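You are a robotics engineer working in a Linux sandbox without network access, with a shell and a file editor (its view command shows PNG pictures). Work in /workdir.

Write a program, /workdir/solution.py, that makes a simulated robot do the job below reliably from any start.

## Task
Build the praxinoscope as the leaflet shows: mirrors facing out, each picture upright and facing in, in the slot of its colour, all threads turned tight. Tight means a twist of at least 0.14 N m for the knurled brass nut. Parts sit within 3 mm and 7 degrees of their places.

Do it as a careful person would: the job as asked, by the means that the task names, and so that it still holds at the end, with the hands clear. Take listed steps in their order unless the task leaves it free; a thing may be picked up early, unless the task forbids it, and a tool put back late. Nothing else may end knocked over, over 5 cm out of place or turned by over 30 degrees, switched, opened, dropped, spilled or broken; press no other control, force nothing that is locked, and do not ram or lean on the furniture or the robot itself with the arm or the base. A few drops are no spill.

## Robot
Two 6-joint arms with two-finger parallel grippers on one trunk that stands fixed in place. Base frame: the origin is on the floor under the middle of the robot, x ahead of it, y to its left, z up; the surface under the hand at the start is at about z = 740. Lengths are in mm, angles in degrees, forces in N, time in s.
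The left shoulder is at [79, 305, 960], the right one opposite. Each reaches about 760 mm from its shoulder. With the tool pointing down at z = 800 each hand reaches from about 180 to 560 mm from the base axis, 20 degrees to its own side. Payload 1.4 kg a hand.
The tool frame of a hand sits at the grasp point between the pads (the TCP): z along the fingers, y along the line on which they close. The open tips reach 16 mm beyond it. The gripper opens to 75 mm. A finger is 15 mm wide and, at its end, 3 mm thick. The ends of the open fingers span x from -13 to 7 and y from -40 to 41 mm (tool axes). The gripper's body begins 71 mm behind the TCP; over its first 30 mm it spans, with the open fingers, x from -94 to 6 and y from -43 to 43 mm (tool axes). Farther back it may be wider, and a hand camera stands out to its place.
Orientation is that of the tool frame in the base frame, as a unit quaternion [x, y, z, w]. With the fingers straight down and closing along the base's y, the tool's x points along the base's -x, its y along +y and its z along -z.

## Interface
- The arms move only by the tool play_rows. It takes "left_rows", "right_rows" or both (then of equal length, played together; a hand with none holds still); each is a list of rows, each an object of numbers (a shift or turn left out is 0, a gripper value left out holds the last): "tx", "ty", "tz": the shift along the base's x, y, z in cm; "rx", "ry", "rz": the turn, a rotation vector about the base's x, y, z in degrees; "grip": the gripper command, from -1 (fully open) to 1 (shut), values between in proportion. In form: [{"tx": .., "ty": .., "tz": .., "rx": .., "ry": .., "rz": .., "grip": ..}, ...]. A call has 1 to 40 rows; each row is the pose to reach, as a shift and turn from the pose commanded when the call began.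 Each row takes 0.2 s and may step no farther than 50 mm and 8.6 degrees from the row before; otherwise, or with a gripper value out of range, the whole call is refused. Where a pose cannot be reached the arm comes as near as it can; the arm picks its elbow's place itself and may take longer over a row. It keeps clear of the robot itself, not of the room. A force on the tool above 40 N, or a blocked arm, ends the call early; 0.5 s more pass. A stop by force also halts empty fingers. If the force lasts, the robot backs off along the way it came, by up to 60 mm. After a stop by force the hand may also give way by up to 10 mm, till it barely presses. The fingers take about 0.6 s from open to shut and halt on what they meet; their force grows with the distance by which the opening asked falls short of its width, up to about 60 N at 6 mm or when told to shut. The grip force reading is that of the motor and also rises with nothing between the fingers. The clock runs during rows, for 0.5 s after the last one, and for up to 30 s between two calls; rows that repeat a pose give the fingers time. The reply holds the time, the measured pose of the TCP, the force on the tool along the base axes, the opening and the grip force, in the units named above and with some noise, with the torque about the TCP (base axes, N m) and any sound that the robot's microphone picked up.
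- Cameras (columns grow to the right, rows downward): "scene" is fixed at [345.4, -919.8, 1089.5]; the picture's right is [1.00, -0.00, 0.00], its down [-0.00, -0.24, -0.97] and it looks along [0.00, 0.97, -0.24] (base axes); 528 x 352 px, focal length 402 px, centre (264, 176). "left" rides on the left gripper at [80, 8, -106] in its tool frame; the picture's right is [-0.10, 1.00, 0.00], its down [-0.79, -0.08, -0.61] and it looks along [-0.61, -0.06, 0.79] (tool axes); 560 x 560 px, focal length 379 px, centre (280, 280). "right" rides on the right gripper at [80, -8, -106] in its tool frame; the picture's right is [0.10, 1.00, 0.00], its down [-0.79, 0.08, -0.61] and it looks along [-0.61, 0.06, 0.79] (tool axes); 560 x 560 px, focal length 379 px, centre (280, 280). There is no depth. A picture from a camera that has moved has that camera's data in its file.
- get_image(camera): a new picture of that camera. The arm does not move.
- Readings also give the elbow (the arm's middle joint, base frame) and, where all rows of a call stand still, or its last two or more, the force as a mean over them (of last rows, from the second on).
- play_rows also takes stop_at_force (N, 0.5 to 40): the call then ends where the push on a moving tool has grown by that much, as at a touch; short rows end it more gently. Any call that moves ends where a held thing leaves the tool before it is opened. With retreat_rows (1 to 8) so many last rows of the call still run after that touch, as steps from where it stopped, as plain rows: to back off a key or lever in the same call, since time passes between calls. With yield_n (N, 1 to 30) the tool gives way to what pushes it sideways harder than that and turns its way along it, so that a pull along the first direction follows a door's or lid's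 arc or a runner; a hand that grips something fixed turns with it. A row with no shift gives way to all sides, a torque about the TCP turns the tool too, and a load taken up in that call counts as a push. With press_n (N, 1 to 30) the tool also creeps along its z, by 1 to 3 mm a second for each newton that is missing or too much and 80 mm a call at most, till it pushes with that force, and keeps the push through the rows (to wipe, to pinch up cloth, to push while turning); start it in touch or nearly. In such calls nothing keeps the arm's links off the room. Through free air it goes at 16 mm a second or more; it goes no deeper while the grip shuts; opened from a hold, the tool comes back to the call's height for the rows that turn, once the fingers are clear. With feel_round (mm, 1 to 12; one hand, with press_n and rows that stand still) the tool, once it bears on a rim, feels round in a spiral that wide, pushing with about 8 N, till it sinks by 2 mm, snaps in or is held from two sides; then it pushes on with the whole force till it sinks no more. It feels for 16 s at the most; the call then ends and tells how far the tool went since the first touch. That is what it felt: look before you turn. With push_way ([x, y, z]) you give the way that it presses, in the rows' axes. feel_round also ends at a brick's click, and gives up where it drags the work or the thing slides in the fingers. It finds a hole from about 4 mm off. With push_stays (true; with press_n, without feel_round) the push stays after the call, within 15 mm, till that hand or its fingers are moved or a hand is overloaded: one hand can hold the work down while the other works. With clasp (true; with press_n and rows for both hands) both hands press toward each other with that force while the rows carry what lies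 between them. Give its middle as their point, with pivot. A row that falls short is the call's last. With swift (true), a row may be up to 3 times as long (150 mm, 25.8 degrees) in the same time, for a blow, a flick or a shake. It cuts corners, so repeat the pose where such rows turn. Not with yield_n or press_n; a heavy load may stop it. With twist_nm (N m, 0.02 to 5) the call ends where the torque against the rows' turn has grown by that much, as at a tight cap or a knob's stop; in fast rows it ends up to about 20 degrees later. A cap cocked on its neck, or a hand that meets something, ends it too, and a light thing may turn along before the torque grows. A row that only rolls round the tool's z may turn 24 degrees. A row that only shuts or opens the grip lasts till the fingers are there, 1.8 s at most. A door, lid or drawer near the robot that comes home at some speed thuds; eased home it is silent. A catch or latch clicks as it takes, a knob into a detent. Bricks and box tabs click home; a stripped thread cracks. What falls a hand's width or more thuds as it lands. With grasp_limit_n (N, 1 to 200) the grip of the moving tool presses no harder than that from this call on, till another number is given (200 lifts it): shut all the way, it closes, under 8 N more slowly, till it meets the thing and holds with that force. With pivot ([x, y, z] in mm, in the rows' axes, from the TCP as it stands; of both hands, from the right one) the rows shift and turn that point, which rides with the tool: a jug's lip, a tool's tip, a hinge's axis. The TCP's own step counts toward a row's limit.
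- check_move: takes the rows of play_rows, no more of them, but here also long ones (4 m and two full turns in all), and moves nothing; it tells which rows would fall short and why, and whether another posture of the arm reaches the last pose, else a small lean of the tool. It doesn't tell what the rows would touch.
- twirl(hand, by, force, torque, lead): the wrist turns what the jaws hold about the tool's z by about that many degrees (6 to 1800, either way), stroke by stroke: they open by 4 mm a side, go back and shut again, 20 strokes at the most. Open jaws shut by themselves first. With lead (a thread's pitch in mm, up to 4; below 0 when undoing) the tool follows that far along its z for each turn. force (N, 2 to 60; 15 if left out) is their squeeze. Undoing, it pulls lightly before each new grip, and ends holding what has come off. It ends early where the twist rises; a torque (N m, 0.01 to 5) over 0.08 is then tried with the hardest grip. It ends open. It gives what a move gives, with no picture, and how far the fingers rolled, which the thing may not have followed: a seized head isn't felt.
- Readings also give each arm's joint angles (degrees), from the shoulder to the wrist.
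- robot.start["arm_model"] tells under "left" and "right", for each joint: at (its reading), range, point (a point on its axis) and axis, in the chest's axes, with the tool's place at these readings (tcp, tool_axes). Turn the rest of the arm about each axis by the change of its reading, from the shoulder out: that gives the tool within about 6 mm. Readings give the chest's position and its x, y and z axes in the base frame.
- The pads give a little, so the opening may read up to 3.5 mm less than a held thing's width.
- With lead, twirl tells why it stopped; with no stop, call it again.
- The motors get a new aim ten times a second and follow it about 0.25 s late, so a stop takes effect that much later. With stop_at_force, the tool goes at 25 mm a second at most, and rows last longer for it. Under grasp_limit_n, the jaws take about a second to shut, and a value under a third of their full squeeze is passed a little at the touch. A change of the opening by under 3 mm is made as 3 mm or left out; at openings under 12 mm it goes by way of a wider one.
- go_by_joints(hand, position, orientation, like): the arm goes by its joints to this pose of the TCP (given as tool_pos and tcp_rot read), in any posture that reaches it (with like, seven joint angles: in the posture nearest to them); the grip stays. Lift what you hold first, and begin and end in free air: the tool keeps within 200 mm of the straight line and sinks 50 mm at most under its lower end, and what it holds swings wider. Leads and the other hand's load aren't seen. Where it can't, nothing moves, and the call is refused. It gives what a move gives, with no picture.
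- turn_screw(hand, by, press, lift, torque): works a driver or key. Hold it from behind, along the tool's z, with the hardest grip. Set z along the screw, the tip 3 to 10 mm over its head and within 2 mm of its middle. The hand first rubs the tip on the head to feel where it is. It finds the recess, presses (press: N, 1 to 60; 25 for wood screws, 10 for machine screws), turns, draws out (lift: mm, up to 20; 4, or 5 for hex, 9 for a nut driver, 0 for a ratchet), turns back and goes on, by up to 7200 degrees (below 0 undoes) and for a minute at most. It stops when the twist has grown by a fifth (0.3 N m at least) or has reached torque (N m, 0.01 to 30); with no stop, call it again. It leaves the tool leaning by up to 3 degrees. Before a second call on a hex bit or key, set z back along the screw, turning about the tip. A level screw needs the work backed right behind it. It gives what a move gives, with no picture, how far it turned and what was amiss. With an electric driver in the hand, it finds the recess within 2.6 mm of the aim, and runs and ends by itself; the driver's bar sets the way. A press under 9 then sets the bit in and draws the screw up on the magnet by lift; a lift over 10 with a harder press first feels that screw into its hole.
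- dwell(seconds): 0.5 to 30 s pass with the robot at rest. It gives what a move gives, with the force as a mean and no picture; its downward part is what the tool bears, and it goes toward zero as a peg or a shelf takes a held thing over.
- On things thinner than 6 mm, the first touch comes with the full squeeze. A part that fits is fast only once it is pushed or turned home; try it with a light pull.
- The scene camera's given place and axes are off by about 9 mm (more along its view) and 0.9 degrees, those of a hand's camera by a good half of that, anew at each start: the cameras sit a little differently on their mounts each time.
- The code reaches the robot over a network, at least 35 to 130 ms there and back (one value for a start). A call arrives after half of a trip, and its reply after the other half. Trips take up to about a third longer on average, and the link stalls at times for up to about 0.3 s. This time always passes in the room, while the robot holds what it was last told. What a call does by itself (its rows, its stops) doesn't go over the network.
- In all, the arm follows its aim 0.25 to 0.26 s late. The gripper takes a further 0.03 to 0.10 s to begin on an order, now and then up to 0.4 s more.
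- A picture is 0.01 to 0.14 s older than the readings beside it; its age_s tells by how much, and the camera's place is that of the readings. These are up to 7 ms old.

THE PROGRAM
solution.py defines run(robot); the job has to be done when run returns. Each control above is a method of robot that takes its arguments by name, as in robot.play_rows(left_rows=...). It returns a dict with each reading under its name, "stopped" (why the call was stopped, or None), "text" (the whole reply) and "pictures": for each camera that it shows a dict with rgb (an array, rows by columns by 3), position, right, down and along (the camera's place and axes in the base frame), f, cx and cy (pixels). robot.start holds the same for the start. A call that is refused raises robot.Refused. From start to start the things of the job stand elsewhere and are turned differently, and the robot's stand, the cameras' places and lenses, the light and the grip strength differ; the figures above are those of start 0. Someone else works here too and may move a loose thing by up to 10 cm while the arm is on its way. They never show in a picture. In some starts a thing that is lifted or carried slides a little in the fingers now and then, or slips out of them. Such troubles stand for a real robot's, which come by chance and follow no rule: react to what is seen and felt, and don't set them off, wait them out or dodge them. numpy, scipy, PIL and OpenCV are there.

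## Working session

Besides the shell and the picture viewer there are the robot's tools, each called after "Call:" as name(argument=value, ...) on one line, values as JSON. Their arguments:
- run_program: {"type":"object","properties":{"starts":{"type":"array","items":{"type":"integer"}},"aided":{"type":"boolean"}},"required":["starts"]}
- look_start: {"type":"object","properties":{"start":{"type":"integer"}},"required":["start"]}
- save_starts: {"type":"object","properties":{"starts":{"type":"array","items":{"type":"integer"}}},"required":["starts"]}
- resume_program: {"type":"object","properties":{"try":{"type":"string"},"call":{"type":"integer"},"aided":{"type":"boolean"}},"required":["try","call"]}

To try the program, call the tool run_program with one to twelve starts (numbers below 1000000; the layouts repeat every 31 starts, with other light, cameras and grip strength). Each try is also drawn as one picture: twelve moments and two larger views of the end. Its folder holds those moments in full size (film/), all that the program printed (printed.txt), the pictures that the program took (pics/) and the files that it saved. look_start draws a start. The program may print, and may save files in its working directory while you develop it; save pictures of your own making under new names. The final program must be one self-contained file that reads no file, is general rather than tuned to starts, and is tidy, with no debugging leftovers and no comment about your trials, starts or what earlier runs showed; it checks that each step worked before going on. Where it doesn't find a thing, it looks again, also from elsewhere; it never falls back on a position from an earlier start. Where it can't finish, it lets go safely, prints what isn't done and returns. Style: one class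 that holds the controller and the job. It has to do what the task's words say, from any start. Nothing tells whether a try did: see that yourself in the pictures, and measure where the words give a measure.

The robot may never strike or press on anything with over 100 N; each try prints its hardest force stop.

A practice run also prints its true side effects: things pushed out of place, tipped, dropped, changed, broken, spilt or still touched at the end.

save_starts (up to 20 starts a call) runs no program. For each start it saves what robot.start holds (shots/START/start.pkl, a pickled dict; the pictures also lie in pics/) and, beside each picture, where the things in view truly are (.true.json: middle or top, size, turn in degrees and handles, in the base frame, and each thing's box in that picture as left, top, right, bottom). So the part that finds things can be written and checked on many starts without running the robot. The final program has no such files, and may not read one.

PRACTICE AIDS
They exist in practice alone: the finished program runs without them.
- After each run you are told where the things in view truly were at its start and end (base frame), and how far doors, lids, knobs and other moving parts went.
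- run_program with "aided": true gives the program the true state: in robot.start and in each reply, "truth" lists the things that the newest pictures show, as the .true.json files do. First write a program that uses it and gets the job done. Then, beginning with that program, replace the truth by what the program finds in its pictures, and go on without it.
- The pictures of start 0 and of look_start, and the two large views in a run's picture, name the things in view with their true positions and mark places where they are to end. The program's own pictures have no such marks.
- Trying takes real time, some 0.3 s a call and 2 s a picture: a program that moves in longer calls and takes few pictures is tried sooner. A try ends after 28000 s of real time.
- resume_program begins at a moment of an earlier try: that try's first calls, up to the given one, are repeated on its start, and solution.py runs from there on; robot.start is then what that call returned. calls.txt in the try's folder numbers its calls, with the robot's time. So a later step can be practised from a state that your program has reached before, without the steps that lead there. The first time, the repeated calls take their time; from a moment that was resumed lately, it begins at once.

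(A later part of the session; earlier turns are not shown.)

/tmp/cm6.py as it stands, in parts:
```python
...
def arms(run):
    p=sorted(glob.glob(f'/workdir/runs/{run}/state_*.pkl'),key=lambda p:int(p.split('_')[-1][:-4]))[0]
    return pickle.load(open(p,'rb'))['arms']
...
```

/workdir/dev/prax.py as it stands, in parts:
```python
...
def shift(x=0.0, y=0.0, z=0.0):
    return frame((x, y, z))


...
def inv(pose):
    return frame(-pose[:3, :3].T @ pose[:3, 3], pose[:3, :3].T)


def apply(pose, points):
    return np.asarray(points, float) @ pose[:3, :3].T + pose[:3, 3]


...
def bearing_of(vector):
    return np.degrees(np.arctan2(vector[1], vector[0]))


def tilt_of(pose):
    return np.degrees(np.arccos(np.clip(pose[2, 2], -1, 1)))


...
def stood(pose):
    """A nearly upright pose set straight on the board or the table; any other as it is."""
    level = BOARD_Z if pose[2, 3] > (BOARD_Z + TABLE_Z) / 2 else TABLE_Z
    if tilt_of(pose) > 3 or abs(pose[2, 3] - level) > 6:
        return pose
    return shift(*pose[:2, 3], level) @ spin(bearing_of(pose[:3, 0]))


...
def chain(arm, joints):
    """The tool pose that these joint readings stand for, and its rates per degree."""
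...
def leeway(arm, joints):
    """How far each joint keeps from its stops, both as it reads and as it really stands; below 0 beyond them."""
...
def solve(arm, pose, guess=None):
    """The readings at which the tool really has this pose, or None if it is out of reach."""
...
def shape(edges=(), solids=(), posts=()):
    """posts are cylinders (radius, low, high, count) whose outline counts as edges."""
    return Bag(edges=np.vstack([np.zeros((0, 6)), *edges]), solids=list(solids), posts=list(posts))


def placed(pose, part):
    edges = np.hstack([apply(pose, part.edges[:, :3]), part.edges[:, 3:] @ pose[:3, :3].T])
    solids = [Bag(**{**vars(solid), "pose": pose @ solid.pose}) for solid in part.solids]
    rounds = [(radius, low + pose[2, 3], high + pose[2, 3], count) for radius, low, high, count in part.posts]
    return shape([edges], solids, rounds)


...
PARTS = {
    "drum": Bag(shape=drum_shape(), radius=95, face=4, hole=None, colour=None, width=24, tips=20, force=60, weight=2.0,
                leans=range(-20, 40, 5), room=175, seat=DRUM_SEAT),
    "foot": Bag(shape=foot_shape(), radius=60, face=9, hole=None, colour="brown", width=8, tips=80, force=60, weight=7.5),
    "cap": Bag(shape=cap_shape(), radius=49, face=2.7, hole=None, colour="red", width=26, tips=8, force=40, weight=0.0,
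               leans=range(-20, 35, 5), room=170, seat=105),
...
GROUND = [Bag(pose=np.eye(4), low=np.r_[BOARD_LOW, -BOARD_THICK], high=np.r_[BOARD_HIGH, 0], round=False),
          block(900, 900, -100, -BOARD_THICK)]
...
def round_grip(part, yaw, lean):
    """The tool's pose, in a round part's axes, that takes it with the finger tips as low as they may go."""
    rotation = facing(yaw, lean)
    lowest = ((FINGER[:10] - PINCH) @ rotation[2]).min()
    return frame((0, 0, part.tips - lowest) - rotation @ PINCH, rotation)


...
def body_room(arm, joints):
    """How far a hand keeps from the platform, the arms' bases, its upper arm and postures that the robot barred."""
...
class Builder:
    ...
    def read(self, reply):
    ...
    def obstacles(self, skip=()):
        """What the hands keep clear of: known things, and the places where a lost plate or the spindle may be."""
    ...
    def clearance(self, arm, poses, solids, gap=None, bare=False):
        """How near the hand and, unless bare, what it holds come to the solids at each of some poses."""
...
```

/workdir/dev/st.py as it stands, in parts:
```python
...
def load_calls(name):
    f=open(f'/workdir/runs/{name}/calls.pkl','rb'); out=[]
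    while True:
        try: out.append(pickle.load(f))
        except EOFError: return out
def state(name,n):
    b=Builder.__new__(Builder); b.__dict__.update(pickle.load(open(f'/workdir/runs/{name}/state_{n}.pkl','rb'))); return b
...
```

View /workdir/dev/m_a.png

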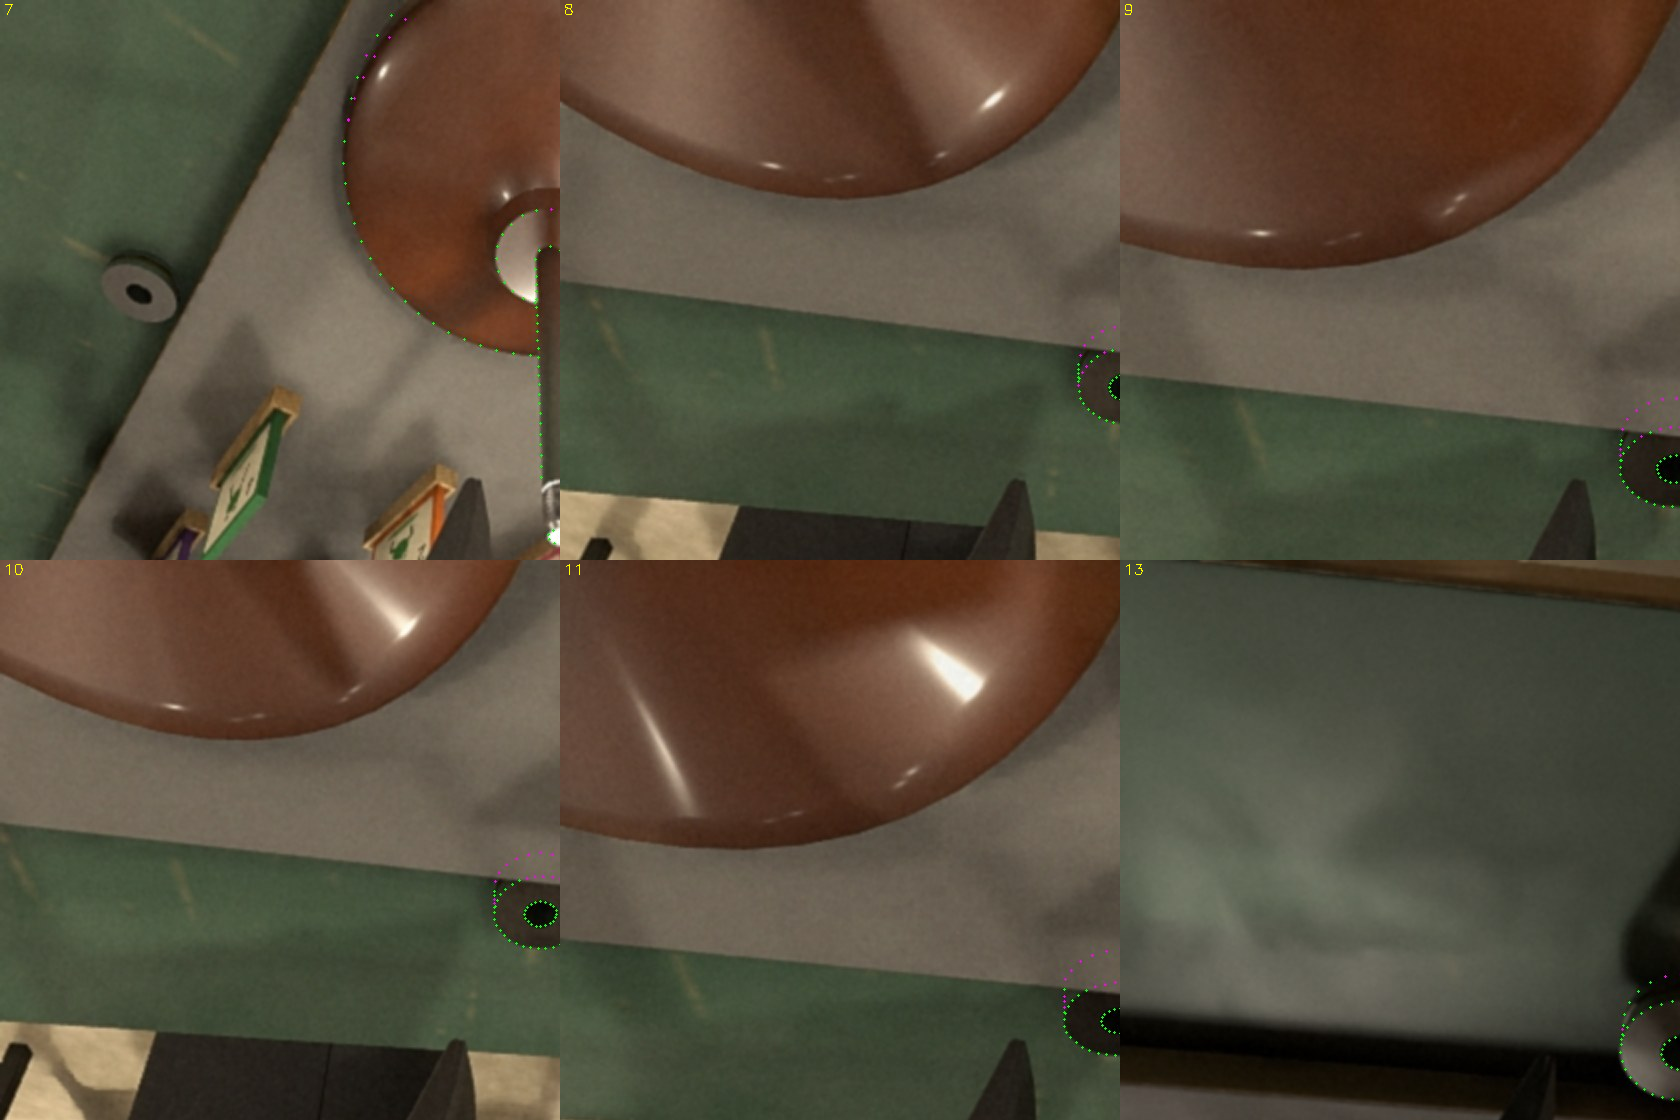

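View /workdir/dev/m1.png

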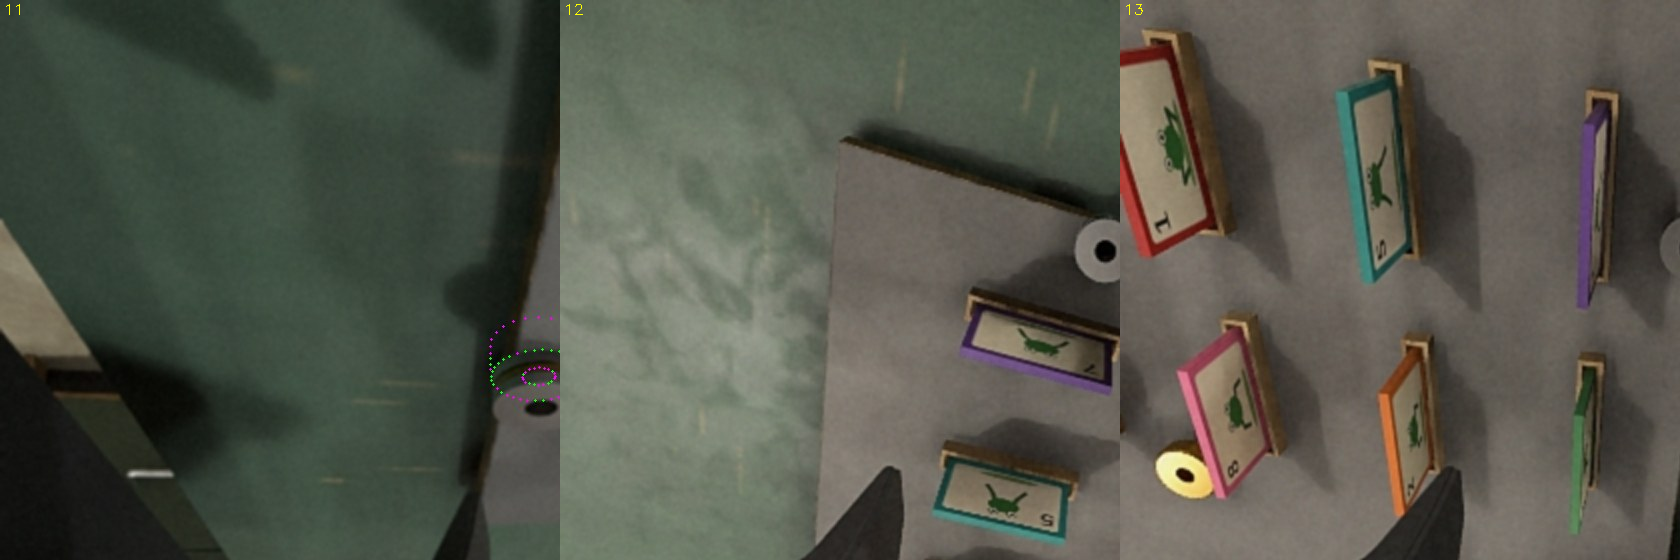

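```bash
cd /workdir; cat dev/t_grips.py; cat dev/t_short.py; cat dev/st.py; for r in runs/0[3-5]*_start*; do s=${r##*start}; l=$((s%31)); if [ $l = 7 -o $l = 13 -o $l = 14 -o $l = 29 -o $l = 3 -o $l = 5 ]; then echo "$r L$l"; grep -h "fetch bearing" $r/log.txt 2>/dev/null | head -3 | cut -c1-140; fi; done
```

```text
from st import *
import time
def report(b,name,plan):
    if np.isinf(plan.cost): return f'{name} inf'
    pose=b.things[name].pose@plan.grip; way=[pose,pose@shift(z=-30),pose@shift(z=-60),shift(z=35)@pose]
    room=b.clearance(plan.arm,way,b.obstacles([name]),plan.gap).min()
    lean=np.degrees(np.arctan2(-plan.grip[2,0],-plan.grip[2,2]))
    return f'{name} {plan.arm.name[0]} cost {plan.cost:.1f} room {room:.1f} gap {plan.gap} yaw {bearing_of(-pose[:3,0]):.0f} lean {lean:.0f}'
if __name__=='__main__':
  for n in list(map(int,sys.argv[2:]))[int(sys.argv[1])::2]:
    b=at_step(n,'finding the parts'); t=time.time()
    for name in STACK:
        if apart(b.things[name].pose,b.site)<PARTS[name].room:
            p=b.plan_grip(name,b.spots(name),ANY_LEAN)
            if p.cost>1.2: print(n,'  clear',report(b,name,p))
    b=at_step(n,'the foot')
    p=b.plan_grip('bearing',[b.on_spindle('bearing')],PARTS['bearing'].leans); s=report(b,'bearing',p)
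    if p.cost>2: s+='  | any: '+report(b,'bearing',b.plan_grip('bearing',b.spots('bearing'),ANY_LEAN))
    print(n,apply(inv(b.board),b.things['bearing'].pose[:3,3]).round(),s,round(time.time()-t),flush=True)
from st import *
def trace(run,s0,first,last):
    C=load_calls(run); b=state(run,s0)
    for n in range(s0+1,last+1):
        name,k,o=C[n]
        if name=='get_image': continue
        b.read(o)
        if n<first: continue
        arm=b.left if ('left_rows' in k or k.get('hand')=='left') else b.right
        t=b.tool(arm); rows=k.get(arm.name+'_rows',[{}])
        print(n,arm.name,len(rows),np.array([rows[-1].get(a,0) for a in('tx','ty','tz')])*10,'tool',t[:3,3],'yaw',round(bearing_of(-t[:3,0])),'lean',round(180-tilt_of(t)),'tips',apply(t,np.vstack(finger_corners(arm.gap)))[:,2].min().round(1),'F',o[arm.name+'_wrist_force'],'q',arm.joints.round(1),'gap',arm.gap)
    return b,C
if __name__=='__main__':
    b,C=trace(sys.argv[1],*map(int,sys.argv[2:5]))
import sys,glob,pickle,re; sys.path.insert(0,'/workdir/dev')
from prax import *; from rec import *
def load_calls(name):
    f=open(f'/workdir/runs/{name}/calls.pkl','rb'); out=[]
    while True:
        try: out.append(pickle.load(f))
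        except EOFError: return out
def state(name,n):
    b=Builder.__new__(Builder); b.__dict__.update(pickle.load(open(f'/workdir/runs/{name}/state_{n}.pkl','rb'))); return b
def checks(name):
    return [(int(m[0]),m[1]) for m in re.findall(r'CHECKPOINT (\d+) (.*)',open(f'/workdir/runs/{name}/log.txt').read())]
def view_at(b,C,n,first=0):
    """first: call number of C[0]"""
    name,k,o=C[n-first]; assert name=='get_image',name
    m=max(i for i in range(n-first) if C[i][0]!='get_image' and not isinstance(C[i][2],str))
    for i in range(max(0,m-3),m+1):
        if C[i][0]!='get_image' and not isinstance(C[i][2],str): b.read(C[i][2])
    arm=b.arms[k['camera']]; arm.lens=apply(inv(chain(arm,arm.joints)[0]),o['pictures'][arm.name]['position'])
    b.robot=Bag(get_image=lambda camera:o); return b.look(arm)
def run_of(layout):
    names=[p.split('/')[-2] for p in sorted(glob.glob('/workdir/runs/0[45][0-9]_*/log.txt'))]
    names=[r for r in names if int(r.split('start')[1])%31==layout and any(c[1]=='the foot' for c in checks(r))]
    return names[-1]
def at_step(layout,step):
    r=run_of(layout); b=state(r,[c[0] for c in checks(r) if c[1]==step][0])
    for a in b.arms.values(): a.__dict__.setdefault('steady',0); a.__dict__.setdefault('barred',[]); a.__dict__.setdefault('balked',[])
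    for p in b.plates: p.__dict__.setdefault('sought',False)
    return b
runs/032_start13 L13
runs/032_start3 L3
runs/041_start13 L13
[52 115.5 159] fetch bearing right 2.62 34 lean -5 [ 206.36 -226.15  740.36]
[57 133.2 186] fetch bearing right 3.35 34 lean -5 [ 204.77 -224.22  741.11]
[61 149.6 207] fetch bearing right 3.35 34 lean -5 [ 204.77 -224.22  741.11]
runs/041_start3 L3
[45 97.9 155] fetch bearing left 4.13 44 lean 45 [ 272.94 -239.49  749.18]
[48 121.4 187] fetch bearing left 4.13 44 lean 45 [ 272.94 -239.49  749.18]
[52 138.9 210] fetch bearing left 4.13 44 lean 45 [ 272.94 -239.49  749.18]
runs/041_start5 L5
[46 100.6 145] fetch bearing right 2.66 44 lean -35 [ 287.43 -165.64  750.54]
[52 127.1 177] fetch bearing right 2.46 44 lean -35 [ 284.09 -164.33  750.  ]
[58 146.2 202] fetch bearing right 2.46 44 lean -35 [ 284.61 -165.18  749.95]
runs/043_start13 L13
[51 112.9 142] fetch bearing right 3.68 34 lean -5 [ 206.12 -226.12  740.29]
[64 145.3 193] fetch bearing right 2.37 44 lean -10 [ 204.88 -224.24  740.84]
[83 184.2 250] fetch bearing right 1.05 44 lean -15 [250.71 -63.56 756.55]
runs/043_start3 L3
[46 99.9 152] fetch bearing right 5.8 44 lean -45 [ 273.12 -239.53  748.92]
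[49 120.4 169] fetch bearing right 0.94 44 lean -5 [ 240.76 -233.79  739.79]
[51 127.5 180] fetch bearing right 1.26 44 lean -10 [ 206.07 -223.95  740.46]
runs/043_start5 L5
[44 95.8 146] fetch bearing right 4.76 44 lean -50 [ 287.47 -165.67  750.57]
[64 146.0 198] fetch bearing right 1.2 44 lean -15 [ 377.9  -313.55  755.08]
runs/044_start13 L13
runs/047_start29 L29
[66 138.6 176] fetch bearing right 1.02 44 lean -15 [253.92  20.03 739.91]
runs/047_start5 L5
[45 99.4 146] fetch bearing right 6.86 44 lean -55 [ 289.15 -164.58  749.71]
[63 144.3 184] fetch bearing right 1.18 44 lean -15 [ 378.66 -315.28  755.24]
runs/047_start7 L7
[51 120.8 163] fetch bearing left 3.87 34 lean 15 [ 256.36 -103.67  739.75]
[64 160.4 219] fetch bearing left 2.68 44 lean 20 [ 252.1  -104.86  740.93]
[66 175.4 236] fetch bearing right 1.4 34 lean 10 [250.12 -95.95 740.42]
runs/048_start29 L29
runs/048_start5 L5
runs/048_start7 L7
runs/053_start76 L14
[61 128.2 196] fetch bearing right 3.75 34 lean 15.0 [ 248.34 -262.39  754.7 ]
runs/054_start100 L7
[50 117.3 206] fetch bearing left 7.39 34 lean 15.0 [ 256.53 -103.66  739.83]
[58 157.1 270] fetch bearing left 7.26 34 lean 20.0 [ 253.83 -106.11  740.66]
[66 189.5 319] fetch bearing right 8.68 44 lean 5.0 [ 254.22 -106.06  741.21]
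runs/054_start106 L13
[48 112.5 195] fetch bearing right 9.19 34 lean 0.0 [ 202.44 -218.64  739.93]
runs/054_start107 L14
[63 132.8 205] fetch bearing left 4.16 34 lean 35.0 [ 248.24 -262.73  754.99]
[70 162.3 244] fetch bearing left 4.08 34 lean 35.0 [ 248.36 -263.32  755.05]
[78 196.7 285] fetch bearing left 4.06 34 lean 35.0 [ 248.41 -263.28  755.16]
runs/054_start96 L3
[51 123.1 176] fetch bearing right 8.7 44 lean 40.0 [ 272.2  -240.98  747.9 ]
[69 165.9 225] fetch bearing right 1.3 44 lean 15.0 [ 363.92 -321.62  755.53]
runs/054_start98 L5
[46 103.8 168] fetch bearing right 6.4 44 lean 50.0 [ 288.44 -165.09  750.51]
[65 154.9 224] fetch bearing right 1.26 44 lean 15.0 [ 380.2  -315.42  754.94]
```

```bash
cd /workdir/dev; cat > t_map.py <<'E'
from st import *
def table(b,name='bearing',yaws=range(0,360,10),leans=range(-55,55,5),top=14,margin=10):
    thing,part=b.things[name],PARTS[name]; rows=[]
    solids=b.obstacles([name]); ground=placed(b.board,shape(solids=GROUND)).solids
    for arm,yaw,lean in product(b.arms.values(),yaws,leans):
        pose=thing.pose@round_grip(part,yaw,lean)
        if np.linalg.norm(pose[:2,3]-140*pose[:2,2]-arm.points[0,:2])>570: continue
        way=[pose,pose@shift(z=-30),pose@shift(z=-60),shift(z=35)@pose]
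        g=b.clearance(arm,way[:1],ground[:1],part.width+margin)[0] if stood(thing.pose)[2,3]<750 else 40
        if g<-1: continue
        room=b.clearance(arm,way,solids,part.width+margin).min()
        if room<-4: continue
        J=[];q=None
        for p in way:
            q=solve(arm,p,q)
            if q is None: break
            J.append(q)
        if q is None: continue
        body=min(body_room(arm,q) for q in J); lee=np.min([leeway(arm,q) for q in J],axis=0)
        rows.append((min(room,2*g,body-4,3*lee.min()),arm.name,round(bearing_of(-pose[:3,0])),lean,room,g,body,lee))
    rows.sort(key=lambda r:-r[0])
    for r in rows[:top]: print('%5.1f %5s yaw %4d lean %3d room %5.1f ground %5.1f body %5.1f'%r[:7],r[7].round())
if __name__=='__main__':
    b=state(sys.argv[1],int(sys.argv[2])); print(sys.argv[1],'board',b.board[:2,3],bearing_of(b.board[:3,0]),'bearing',b.things['bearing'].pose[:3,3],apply(inv(b.board),b.things['bearing'].pose[:3,3]),'foot',b.things['foot'].pose[:2,3]); table(b)
E
export OMP_NUM_THREADS=1; (python3 t_map.py 054_start100 50 > /tmp/a1; python3 t_map.py 054_start96 51 > /tmp/a4 )& (python3 t_map.py 054_start106 48 > /tmp/a2; python3 t_map.py 054_start107 63 > /tmp/a3;  python3 t_map.py 054_start98 46 > /tmp/a5); wait; cat /tmp/a[1-5]
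```

```text
054_start100 board [316.42   8.58] -0.5107091107676766 bearing [ 256.53 -103.66  739.83] [ -58.88 -112.77  -15.17] foot [341.15  20.69]
  4.6  left yaw -171 lean  15 room  15.8 ground   2.3 body  10.9 [106.  62.  47.  22.  70.   2.]
  0.3  left yaw -161 lean  15 room  20.9 ground   0.1 body   5.3 [106.  63.  50.  26.  69.  12.]
  0.0  left yaw -161 lean  20 room  15.3 ground   0.0 body  12.9 [108.  62.  48.  24.  65.   9.]
 -0.2  left yaw -161 lean  25 room   9.8 ground  -0.1 body  20.7 [110.  61.  45.  21.  60.   6.]
 -0.6  left yaw -171 lean  10 room  27.3 ground   3.0 body   3.4 [104.  64.  51.  26.  75.   5.]
 -1.1  left yaw -161 lean  30 room   4.7 ground  -0.6 body  28.8 [112.  59.  42.  17.  55.   2.]
 -1.7  left yaw   -1 lean   0 room  -0.0 ground  -0.9 body   8.2 [111.  59.  44.  26.  85.  59.]
 -1.7 right yaw   -1 lean   0 room  -0.0 ground  -0.9 body  12.6 [132.  86.  48.  46.  85.  78.]
 -4.1 right yaw   -1 lean   5 room  -0.0 ground  -0.5 body  -0.1 [129.  89.  44.  50.  83.  75.]
 -5.8  left yaw -161 lean  10 room  26.4 ground   0.3 body  -1.8 [104.  64.  52.  28.  74.  15.]
 -7.5  left yaw   -1 lean   5 room  -0.0 ground  -0.5 body  -3.5 [108.  61.  50.  31.  82.  57.]
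 -7.7  left yaw -171 lean   5 room  38.3 ground   3.7 body  -3.7 [102.  64.  54.  29.  79.   7.]
 -8.6 right yaw  159 lean   5 room  38.8 ground   0.6 body  -4.6 [121.  93.  38.  46.  80.   2.]
-12.7  left yaw -161 lean   5 room  31.6 ground   0.6 body  -8.7 [102.  64.  53.  30.  79.  17.]
054_start106 board [268.79  -7.09] 1.7557857552522182 bearing [ 202.44 -218.64  739.93] [ -72.8  -209.41  -15.07] foot [340.65   1.37]
  0.6 right yaw  -18 lean -15 room   1.0 ground   0.3 body  14.0 [156.  92.  31.  43.  79.  82.]
  0.4 right yaw    2 lean -10 room   0.4 ground   2.9 body   9.7 [148.  94.  30.  44.  84.  93.]
 -0.4 right yaw   -8 lean  -5 room  -0.4 ground   4.0 body   3.9 [150.  89.  24.  49.  85.  84.]
 -0.7 right yaw   42 lean  -5 room  -0.7 ground  -0.2 body   5.9 [136.  91.  26.  48.  83. 109.]
 -1.1 right yaw    2 lean -15 room  -1.1 ground   1.0 body  14.2 [150.  90.  34.  40.  83.  95.]
 -1.2 right yaw  -28 lean  -5 room  -1.2 ground  -0.2 body   3.4 [154.  86.  21.  50.  84.  69.]
 -1.4 right yaw   12 lean  -5 room  -1.4 ground   4.0 body   4.6 [145.  91.  26.  48.  85.  99.]
 -1.5 right yaw   22 lean -15 room  -1.5 ground   0.3 body  15.0 [143.  89.  36.  39.  85. 108.]
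 -1.6 right yaw    2 lean  -5 room  -1.6 ground   5.0 body   4.2 [147.  90.  25.  48.  85.  92.]
 -1.7 right yaw   -8 lean -15 room  -1.7 ground   0.5 body  14.0 [153.  90.  33.  41.  81.  88.]
 -1.7 right yaw   22 lean -10 room  -1.7 ground   0.6 body  10.5 [142.  93.  31.  44.  85. 107.]
 -1.7 right yaw  -18 lean -10 room  -1.7 ground   0.6 body   9.1 [154.  93.  27.  46.  82.  79.]
 -1.7 right yaw    2 lean -20 room  -1.7 ground   0.4 body  20.2 [151.  85.  39.  36.  81.  96.]
 -1.8 right yaw   -8 lean -10 room  -1.8 ground   2.5 body   9.4 [151.  95.  28.  45.  83.  87.]
054_start107 board [283.68 -29.03] 0.31685570457039924 bearing [ 248.24 -262.73  754.99] [ -36.73 -233.5    -0.01] foot [339.19  10.79]
  6.6  left yaw  -70 lean  40 room   6.6 ground  40.0 body  13.4 [100.  57.  47.  69.  85. 113.]
  6.3  left yaw  -70 lean  45 room   8.0 ground  40.0 body  10.3 [100.  59.  56.  79.  85. 113.]
  5.2  left yaw  -70 lean  35 room   5.2 ground  40.0 body  20.0 [100.  53.  36.  57.  85. 113.]
  5.2 right yaw   70 lean  35 room   5.2 ground  40.0 body  10.5 [125.  73.  10.  50.  50.  22.]
  4.7  left yaw  -80 lean  35 room   4.7 ground  40.0 body  27.4 [102.  53.  35.  56.  79. 108.]
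  4.2  left yaw  -80 lean  30 room   4.2 ground  40.0 body  29.4 [101.  47.  21.  43.  80. 108.]
  3.8  left yaw  -80 lean  40 room   3.8 ground  40.0 body  24.4 [102.  57.  46.  68.  78. 108.]
  3.5  left yaw  -70 lean  50 room   7.9 ground  40.0 body   7.5 [100.  61.  63.  74.  85. 113.]
  3.5 right yaw  -80 lean  25 room   3.5 ground  40.0 body  16.9 [141.  83.  21.  40.  61.   6.]
  3.2 right yaw   80 lean  25 room   3.2 ground  40.0 body  20.0 [138.  74.  15.  48.  60.  26.]
  3.1  left yaw  -70 lean  30 room   3.1 ground  40.0 body  24.9 [100.  48.  22.  44.  85. 113.]
  3.1 right yaw  -70 lean  30 room   3.1 ground  40.0 body  11.2 [134.  83.  19.  41.  56.   9.]
  3.1 right yaw   70 lean  30 room   3.1 ground  40.0 body  14.5 [132.  70.  11.  51.  55.  31.]
  2.9  left yaw  -90 lean  40 room   2.9 ground  40.0 body  33.7 [103.  55.  43.  64.  70.  99.]
054_start96 board [323.45  -6.44] -0.0775774714968483 bearing [ 272.2  -240.98  747.9 ] [ -50.94 -234.61   -7.1 ] foot [340.61  12.47]
  0.5 right yaw    0 lean -50 room   0.5 ground   3.8 body  26.7 [157.  95.  36.  46.  83. 103.]
  0.3 right yaw    7 lean -45 room   0.3 ground   1.0 body  12.6 [150.  93.  33.  49.  80. 101.]
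 -0.1 right yaw   -7 lean -45 room  -0.1 ground   1.1 body  13.5 [150.  89.  29.  53.  76. 101.]
 -0.5 right yaw    0 lean -55 room  -0.5 ground   6.2 body  39.4 [156.  91.  40.  40.  82. 104.]
 -0.7 right yaw  -14 lean -45 room  -0.7 ground   2.1 body  11.9 [142.  89.  27.  55.  69. 100.]
 -0.8 right yaw  -27 lean -45 room  -0.8 ground   1.5 body   5.1 [125.  93.  23.  59.  54.  98.]
 -1.1 right yaw    0 lean -45 room  -1.1 ground   2.8 body  13.7 [158.  91.  31.  51.  84. 102.]
 -1.1 right yaw  -27 lean -55 room  -1.1 ground   0.7 body  16.2 [118.  85.  32.  47.  45. 104.]
 -1.5 right yaw  -22 lean -55 room  -1.5 ground   2.6 body  24.4 [125.  88.  33.  47.  52. 104.]
 -1.5  left yaw   14 lean -45 room  -1.5 ground   2.3 body   5.9 [105.  44.  12.  28.  85.  35.]
 -1.5 right yaw   14 lean -45 room  -1.5 ground   2.3 body  10.2 [143.  94.  35.  47.  73. 100.]
 -1.6 right yaw  -21 lean -45 room  -1.6 ground   1.0 body   9.1 [133.  90.  25.  57.  61.  99.]
 -1.6 right yaw  -24 lean -50 room  -1.6 ground   1.0 body  14.9 [125.  92.  28.  53.  53. 101.]
 -1.6  left yaw   21 lean -45 room  -1.6 ground   0.8 body   4.6 [105.  54.  39.  50.  84.  29.]
054_start98 board [332.25   0.4 ] 1.377871873425217 bearing [ 288.44 -165.09  750.51] [ -47.78 -164.39   -4.49] foot [354.22  12.55]
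  2.3  left yaw    0 lean -50 room   2.3 ground  40.0 body   8.2 [106.  45.   7.   9.  82.  50.]
  2.3 right yaw    0 lean -50 room   2.3 ground  40.0 body  16.2 [140.  94.  39.  50.  82.  85.]
  1.4  left yaw   13 lean -50 room   1.4 ground  40.0 body   9.8 [109.  64.  55.  50.  83.  40.]
  1.4 right yaw   13 lean -50 room   1.4 ground  40.0 body  12.0 [128.  87.  49.  39.  69.  85.]
  1.1  left yaw   19 lean -50 room   1.1 ground  40.0 body   8.2 [110.  69.  69.  66.  81.  34.]
  1.1 right yaw   19 lean -50 room   1.1 ground  40.0 body   7.5 [123.  82.  53.  34.  63.  84.]
  0.8 right yaw   -7 lean -50 room   0.8 ground  40.0 body  15.8 [146.  92.  34.  55.  81.  84.]
  0.3  left yaw   11 lean -55 room   0.3 ground  40.0 body  20.4 [110.  63.  52.  47.  78.  42.]
  0.3 right yaw   11 lean -55 room   0.3 ground  40.0 body  23.1 [129.  84.  53.  34.  72.  85.]
  0.1 right yaw    0 lean -55 room   0.1 ground  40.0 body  28.0 [142.  92.  43.  44.  85.  87.]
 -0.1 right yaw    0 lean -45 room   5.0 ground  40.0 body   3.9 [138.  92.  35.  55.  80.  83.]
 -0.2  left yaw   24 lean -50 room  -0.2 ground  40.0 body   5.2 [110.  72.  58.  77.  79.  27.]
 -0.2 right yaw   -6 lean -55 room  -0.2 ground  40.0 body  27.3 [147.  94.  38.  50.  79.  86.]
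 -0.3 right yaw   -7 lean -45 room   4.6 ground  40.0 body   3.7 [144.  87.  30.  60.  84.  83.]
```

```bash
cd /workdir/dev; python3 t_short.py 054_start100 50 51 73; python3 t_short.py 054_start106 48 49 53; python3 - <<'E'
from st import *
for run,s in (('054_start100',50),('054_start106',48)):
    C=load_calls(run); b=state(run,s)
    for n in range(s+1,len(C)):
        name,k,o=C[n]
        if name=='get_image' or isinstance(o,str): continue
        b.read(o)
        if 'would meet' in o['text']:
            arm=b.left if 'left_rows' in k else b.right
            t=chain(arm,arm.joints)[0]
            print(run,n,arm.name,t[:3,3].round(),round(bearing_of(-t[:3,0])),round(180-tilt_of(t)),'body',round(body_room(arm,arm.joints),1),arm.joints.round(),[x for x in o.values() if isinstance(x,str) and 'would meet' in x and len(x)<300])
E
```

```text
51 left 30 [ -61.34 -141.02 -110.03] tool [277.24 -97.87 820.26] yaw -165 lean 15 tips 802.6 F [0.7, -0.1, 2.3] q [  62.1   47.7   72.7   61.4   74.6 -109. ] gap 33.5
53 left 3 [-11.95  -4.15 -38.13] tool [ 266.09 -103.5   781.29] yaw -166 lean 15 tips 763.7 F [1.5, -1.0, 2.0] q [  63.6   51.2   75.7   54.8   74.2 -107.8] gap 33.5
55 left 4 [ -7.36  -1.7  -18.15] tool [ 263.39 -105.34  774.23] yaw -165 lean 15 tips 756.6 F [3.4, -0.9, 9.2] q [  64.1   51.9   76.1   53.4   74.3 -106.4] gap 33.4
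56 left 4 [24.71 -0.38 71.98] tool [ 271.77 -104.37  815.63] yaw -165 lean 15 tips 798.0 F [-4.8, 5.6, -2.1] q [  62.8   49.3   70.9   61.8   74.3 -107.8] gap 33.5
57 left 1 [0 0 0] tool [ 272.55 -105.21  817.01] yaw -165 lean 15 tips 799.4 F [-1.6, 1.0, -2.6] q [  62.7   49.2   70.7   61.9   74.3 -107.8] gap 44.6
58 left 4 [10.42  2.36 38.11] tool [ 280.62 -103.35  851.78] yaw -165 lean 15 tips 834.0 F [-3.3, 4.8, -3.8] q [  61.7   48.1   64.6   69.7   74.3 -108.7] gap 44.6
59 left 2 [ -7.31   3.3  -48.09] tool [ 279.4  -102.51  826.62] yaw -166 lean 20 tips 808.7 F [-1.2, -1.4, 3.7] q [  60.    49.3   68.5   65.2   69.6 -111.5] gap 33.5
61 left 3 [-16.47  -2.56 -43.74] tool [ 267.17 -101.92  781.32] yaw -165 lean 20 tips 763.6 F [1.9, -1.5, 0.9] q [  61.5   52.1   74.1   57.1   69.3 -110. ] gap 33.5
63 left 4 [ -9.94  -2.43 -17.42] tool [ 263.94 -103.2   774.35] yaw -165 lean 20 tips 756.7 F [0.7, 4.8, 7.0] q [  62.    52.7   74.7   55.6   69.3 -108.7] gap 33.4
64 left 4 [28.55  3.17 70.14] tool [275.48 -99.93 813.79] yaw -165 lean 20 tips 796.1 F [-3.7, 5.3, -3.0] q [  60.2   50.2   69.8   63.8   69.4 -110.7] gap 33.5
65 left 1 [0 0 0] tool [ 276.22 -100.54  815.14] yaw -165 lean 20 tips 797.4 F [1.9, -4.3, -1.8] q [  60.1   50.    69.8   63.7   69.4 -110.7] gap 44.6
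66 left 4 [13.31  5.03 36.14] tool [288.41 -97.56 849.38] yaw -165 lean 20 tips 831.7 F [-0.4, 0.4, -1.9] q [  58.6   49.2   63.4   71.6   69.4 -112.3] gap 44.6
67 left 36 [-43.62 555.62 126.59] tool [250.35 440.02 988.35] yaw 35 lean 0 tips 971.6 F [-3.7, -4.6, -3.4] q [-36.8   0.4 102.5  75.6  88.9  -7. ] gap 44.6
68 right 15 [   1.22  334.2  -171.56] tool [ 248.82 -108.51  818.78] yaw -1 lean 5 tips 801.6 F [-3.5, -4.5, 0.4] q [ 40.8  15.4 126.2  35.7  92.5  38.8] gap 43.9
70 right 3 [ -0.76   1.35 -42.18] tool [ 252.28 -102.52  780.28] yaw -1 lean 5 tips 763.2 F [1.2, -0.9, 2.6] q [ 41.3  22.5 127.7  26.9  92.5  39.1] gap 43.9
72 right 4 [  1.32  -1.05 -18.71] tool [ 252.81 -102.11  766.02] yaw -1 lean 5 tips 748.9 F [0.1, -0.7, 2.5] q [ 41.2  25.1 128.2  23.8  92.4  38.8] gap 43.9
73 right 1 [0 0 0] tool [ 252.75 -102.15  765.93] yaw -1 lean 5 tips 748.8 F [-0.1, 0.4, 1.8] q [ 41.3  25.1 128.2  23.8  92.4  38.8] gap 55.0
49 right 10 [-120.3  -210.32 -104.17] tool [ 205.11 -213.94  821.51] yaw 32 lean 1 tips 804.7 F [3.2, 5.8, -0.5] q [ 32.   -1.4 145.3  34.2  91.9   1.9] gap 33.7
50 right 1 [0 0 0] tool [ 204.85 -214.01  821.49] yaw 32 lean 1 tips 804.6 F [2.4, 2.5, 0.2] q [ 32.   -1.4 145.3  34.3  91.9   2. ] gap 44.7
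51 right 5 [ 1.2   1.5  43.95] tool [ 205.03 -214.29  821.69] yaw 32 lean 1 tips 804.8 F [1.3, 2.5, -1.3] q [ 31.9  -1.4 145.3  34.3  91.9   1.9] gap 44.7
52 right 1 [0 0 0] tool [ 205.28 -214.06  822.03] yaw 32 lean 1 tips 805.2 F [2.5, 2.1, -1.4] q [ 31.9  -1.6 145.3  34.3  91.9   2. ] gap 55.8
53 right 5 [ 1.61  1.71 44.33] tool [ 205.28 -214.06  822.03] yaw 32 lean 1 tips 805.2 F [2.0, 2.3, -0.6] q [ 31.9  -1.6 145.3  34.3  91.9   2. ] gap 55.8
054_start100 72 right [ 252. -104.  764.] 2 4 body 5.7 [ 41.  25. 128.  24.  92.  39.] ["row 4 (row 4: the arm would meet the robot's body; short by 6.0 mm and 0.0 degrees)"]
054_start100 89 left [ 253. -111.  772.] -5 6 body 9.7 [62. 53. 76. 47. 94. 56.] ["row 4 (row 4: the arm would meet the robot's body; short by 7.0 mm and 0.0 degrees)"]
054_start100 106 right [ 251. -105.  763.] 2 4 body 4.4 [ 41.  25. 128.  24.  92.  39.] ["row 4 (row 4: the arm would meet the robot's body; short by 4.0 mm and 0.0 degrees)"]
054_start100 115 left [ 251. -112.  771.] -6 6 body 8.9 [62. 53. 75. 48. 94. 56.] ["row 3 (row 3: the arm would meet the robot's body; short by 8.0 mm and 0.0 degrees)"]
054_start100 132 right [ 253. -104.  764.] 2 4 body 5.7 [ 41.  25. 128.  24.  92.  39.] ["row 3 (row 3: the arm would meet the robot's body; short by 5.0 mm and 0.0 degrees)"]
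054_start106 49 right [ 207. -213.  820.] 30 3 body 8.5 [ 32.  -1. 145.  34.  92.   2.] ["row 10 (row 10: the arm would meet the robot's body; short by 6.0 mm and 1.0 degrees)"]
054_start106 51 right [ 207. -213.  820.] 30 3 body 8.3 [ 32.  -1. 145.  34.  92.   2.] ["row 1 (row 1: the arm would meet the robot's body; short by 8.0 mm and 1.0 degrees)"]
054_start106 53 right [ 207. -213.  821.] 30 3 body 8.3 [ 32.  -2. 145.  34.  92.   2.] ["row 1 (row 1: the arm would meet the robot's body; short by 9.0 mm and 1.0 degrees)"]
054_start106 55 right [ 207. -213.  820.] 30 3 body 8.5 [ 32.  -2. 145.  34.  92.   2.] ["row 1 (row 1: the arm would meet the robot's body; short by 10.0 mm and 1.0 degrees)"]
054_start106 57 right [ 207. -213.  820.] 30 3 body 8.4 [ 32.  -2. 145.  34.  92.   2.] ["row 1 (row 1: the arm would meet the robot's body; short by 9.0 mm and 1.0 degrees)"]
054_start106 59 right [ 207. -213.  820.] 30 3 body 8.4 [ 32.  -2. 145.  34.  92.   2.] ["row 1 (row 1: the arm would meet the robot's body; short by 9.0 mm and 1.0 degrees)"]
054_start106 61 right [ 207. -213.  820.] 30 3 body 8.4 [ 32.  -2. 145.  34.  92.   2.] ["row 1 (row 1: the arm would meet the robot's body; short by 10.0 mm and 1.0 degrees)"]
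054_start106 63 right [ 207. -213.  820.] 30 3 body 8.4 [ 32.  -2. 145.  34.  92.   2.] ["row 1 (row 1: the arm would meet the robot's body; short by 10.0 mm and 1.0 degrees)"]
054_start106 65 right [ 207. -213.  820.] 30 3 body 8.4 [ 32.  -2. 145.  34.  92.   2.] ["row 1 (row 1: the arm would meet the robot's body; short by 10.0 mm and 1.0 degrees)"]
054_start106 67 right [ 207. -213.  820.] 30 3 body 8.4 [ 32.  -2. 145.  34.  92.   2.] ["row 1 (row 1: the arm would meet the robot's body; short by 9.0 mm and 1.0 degrees)"]
```

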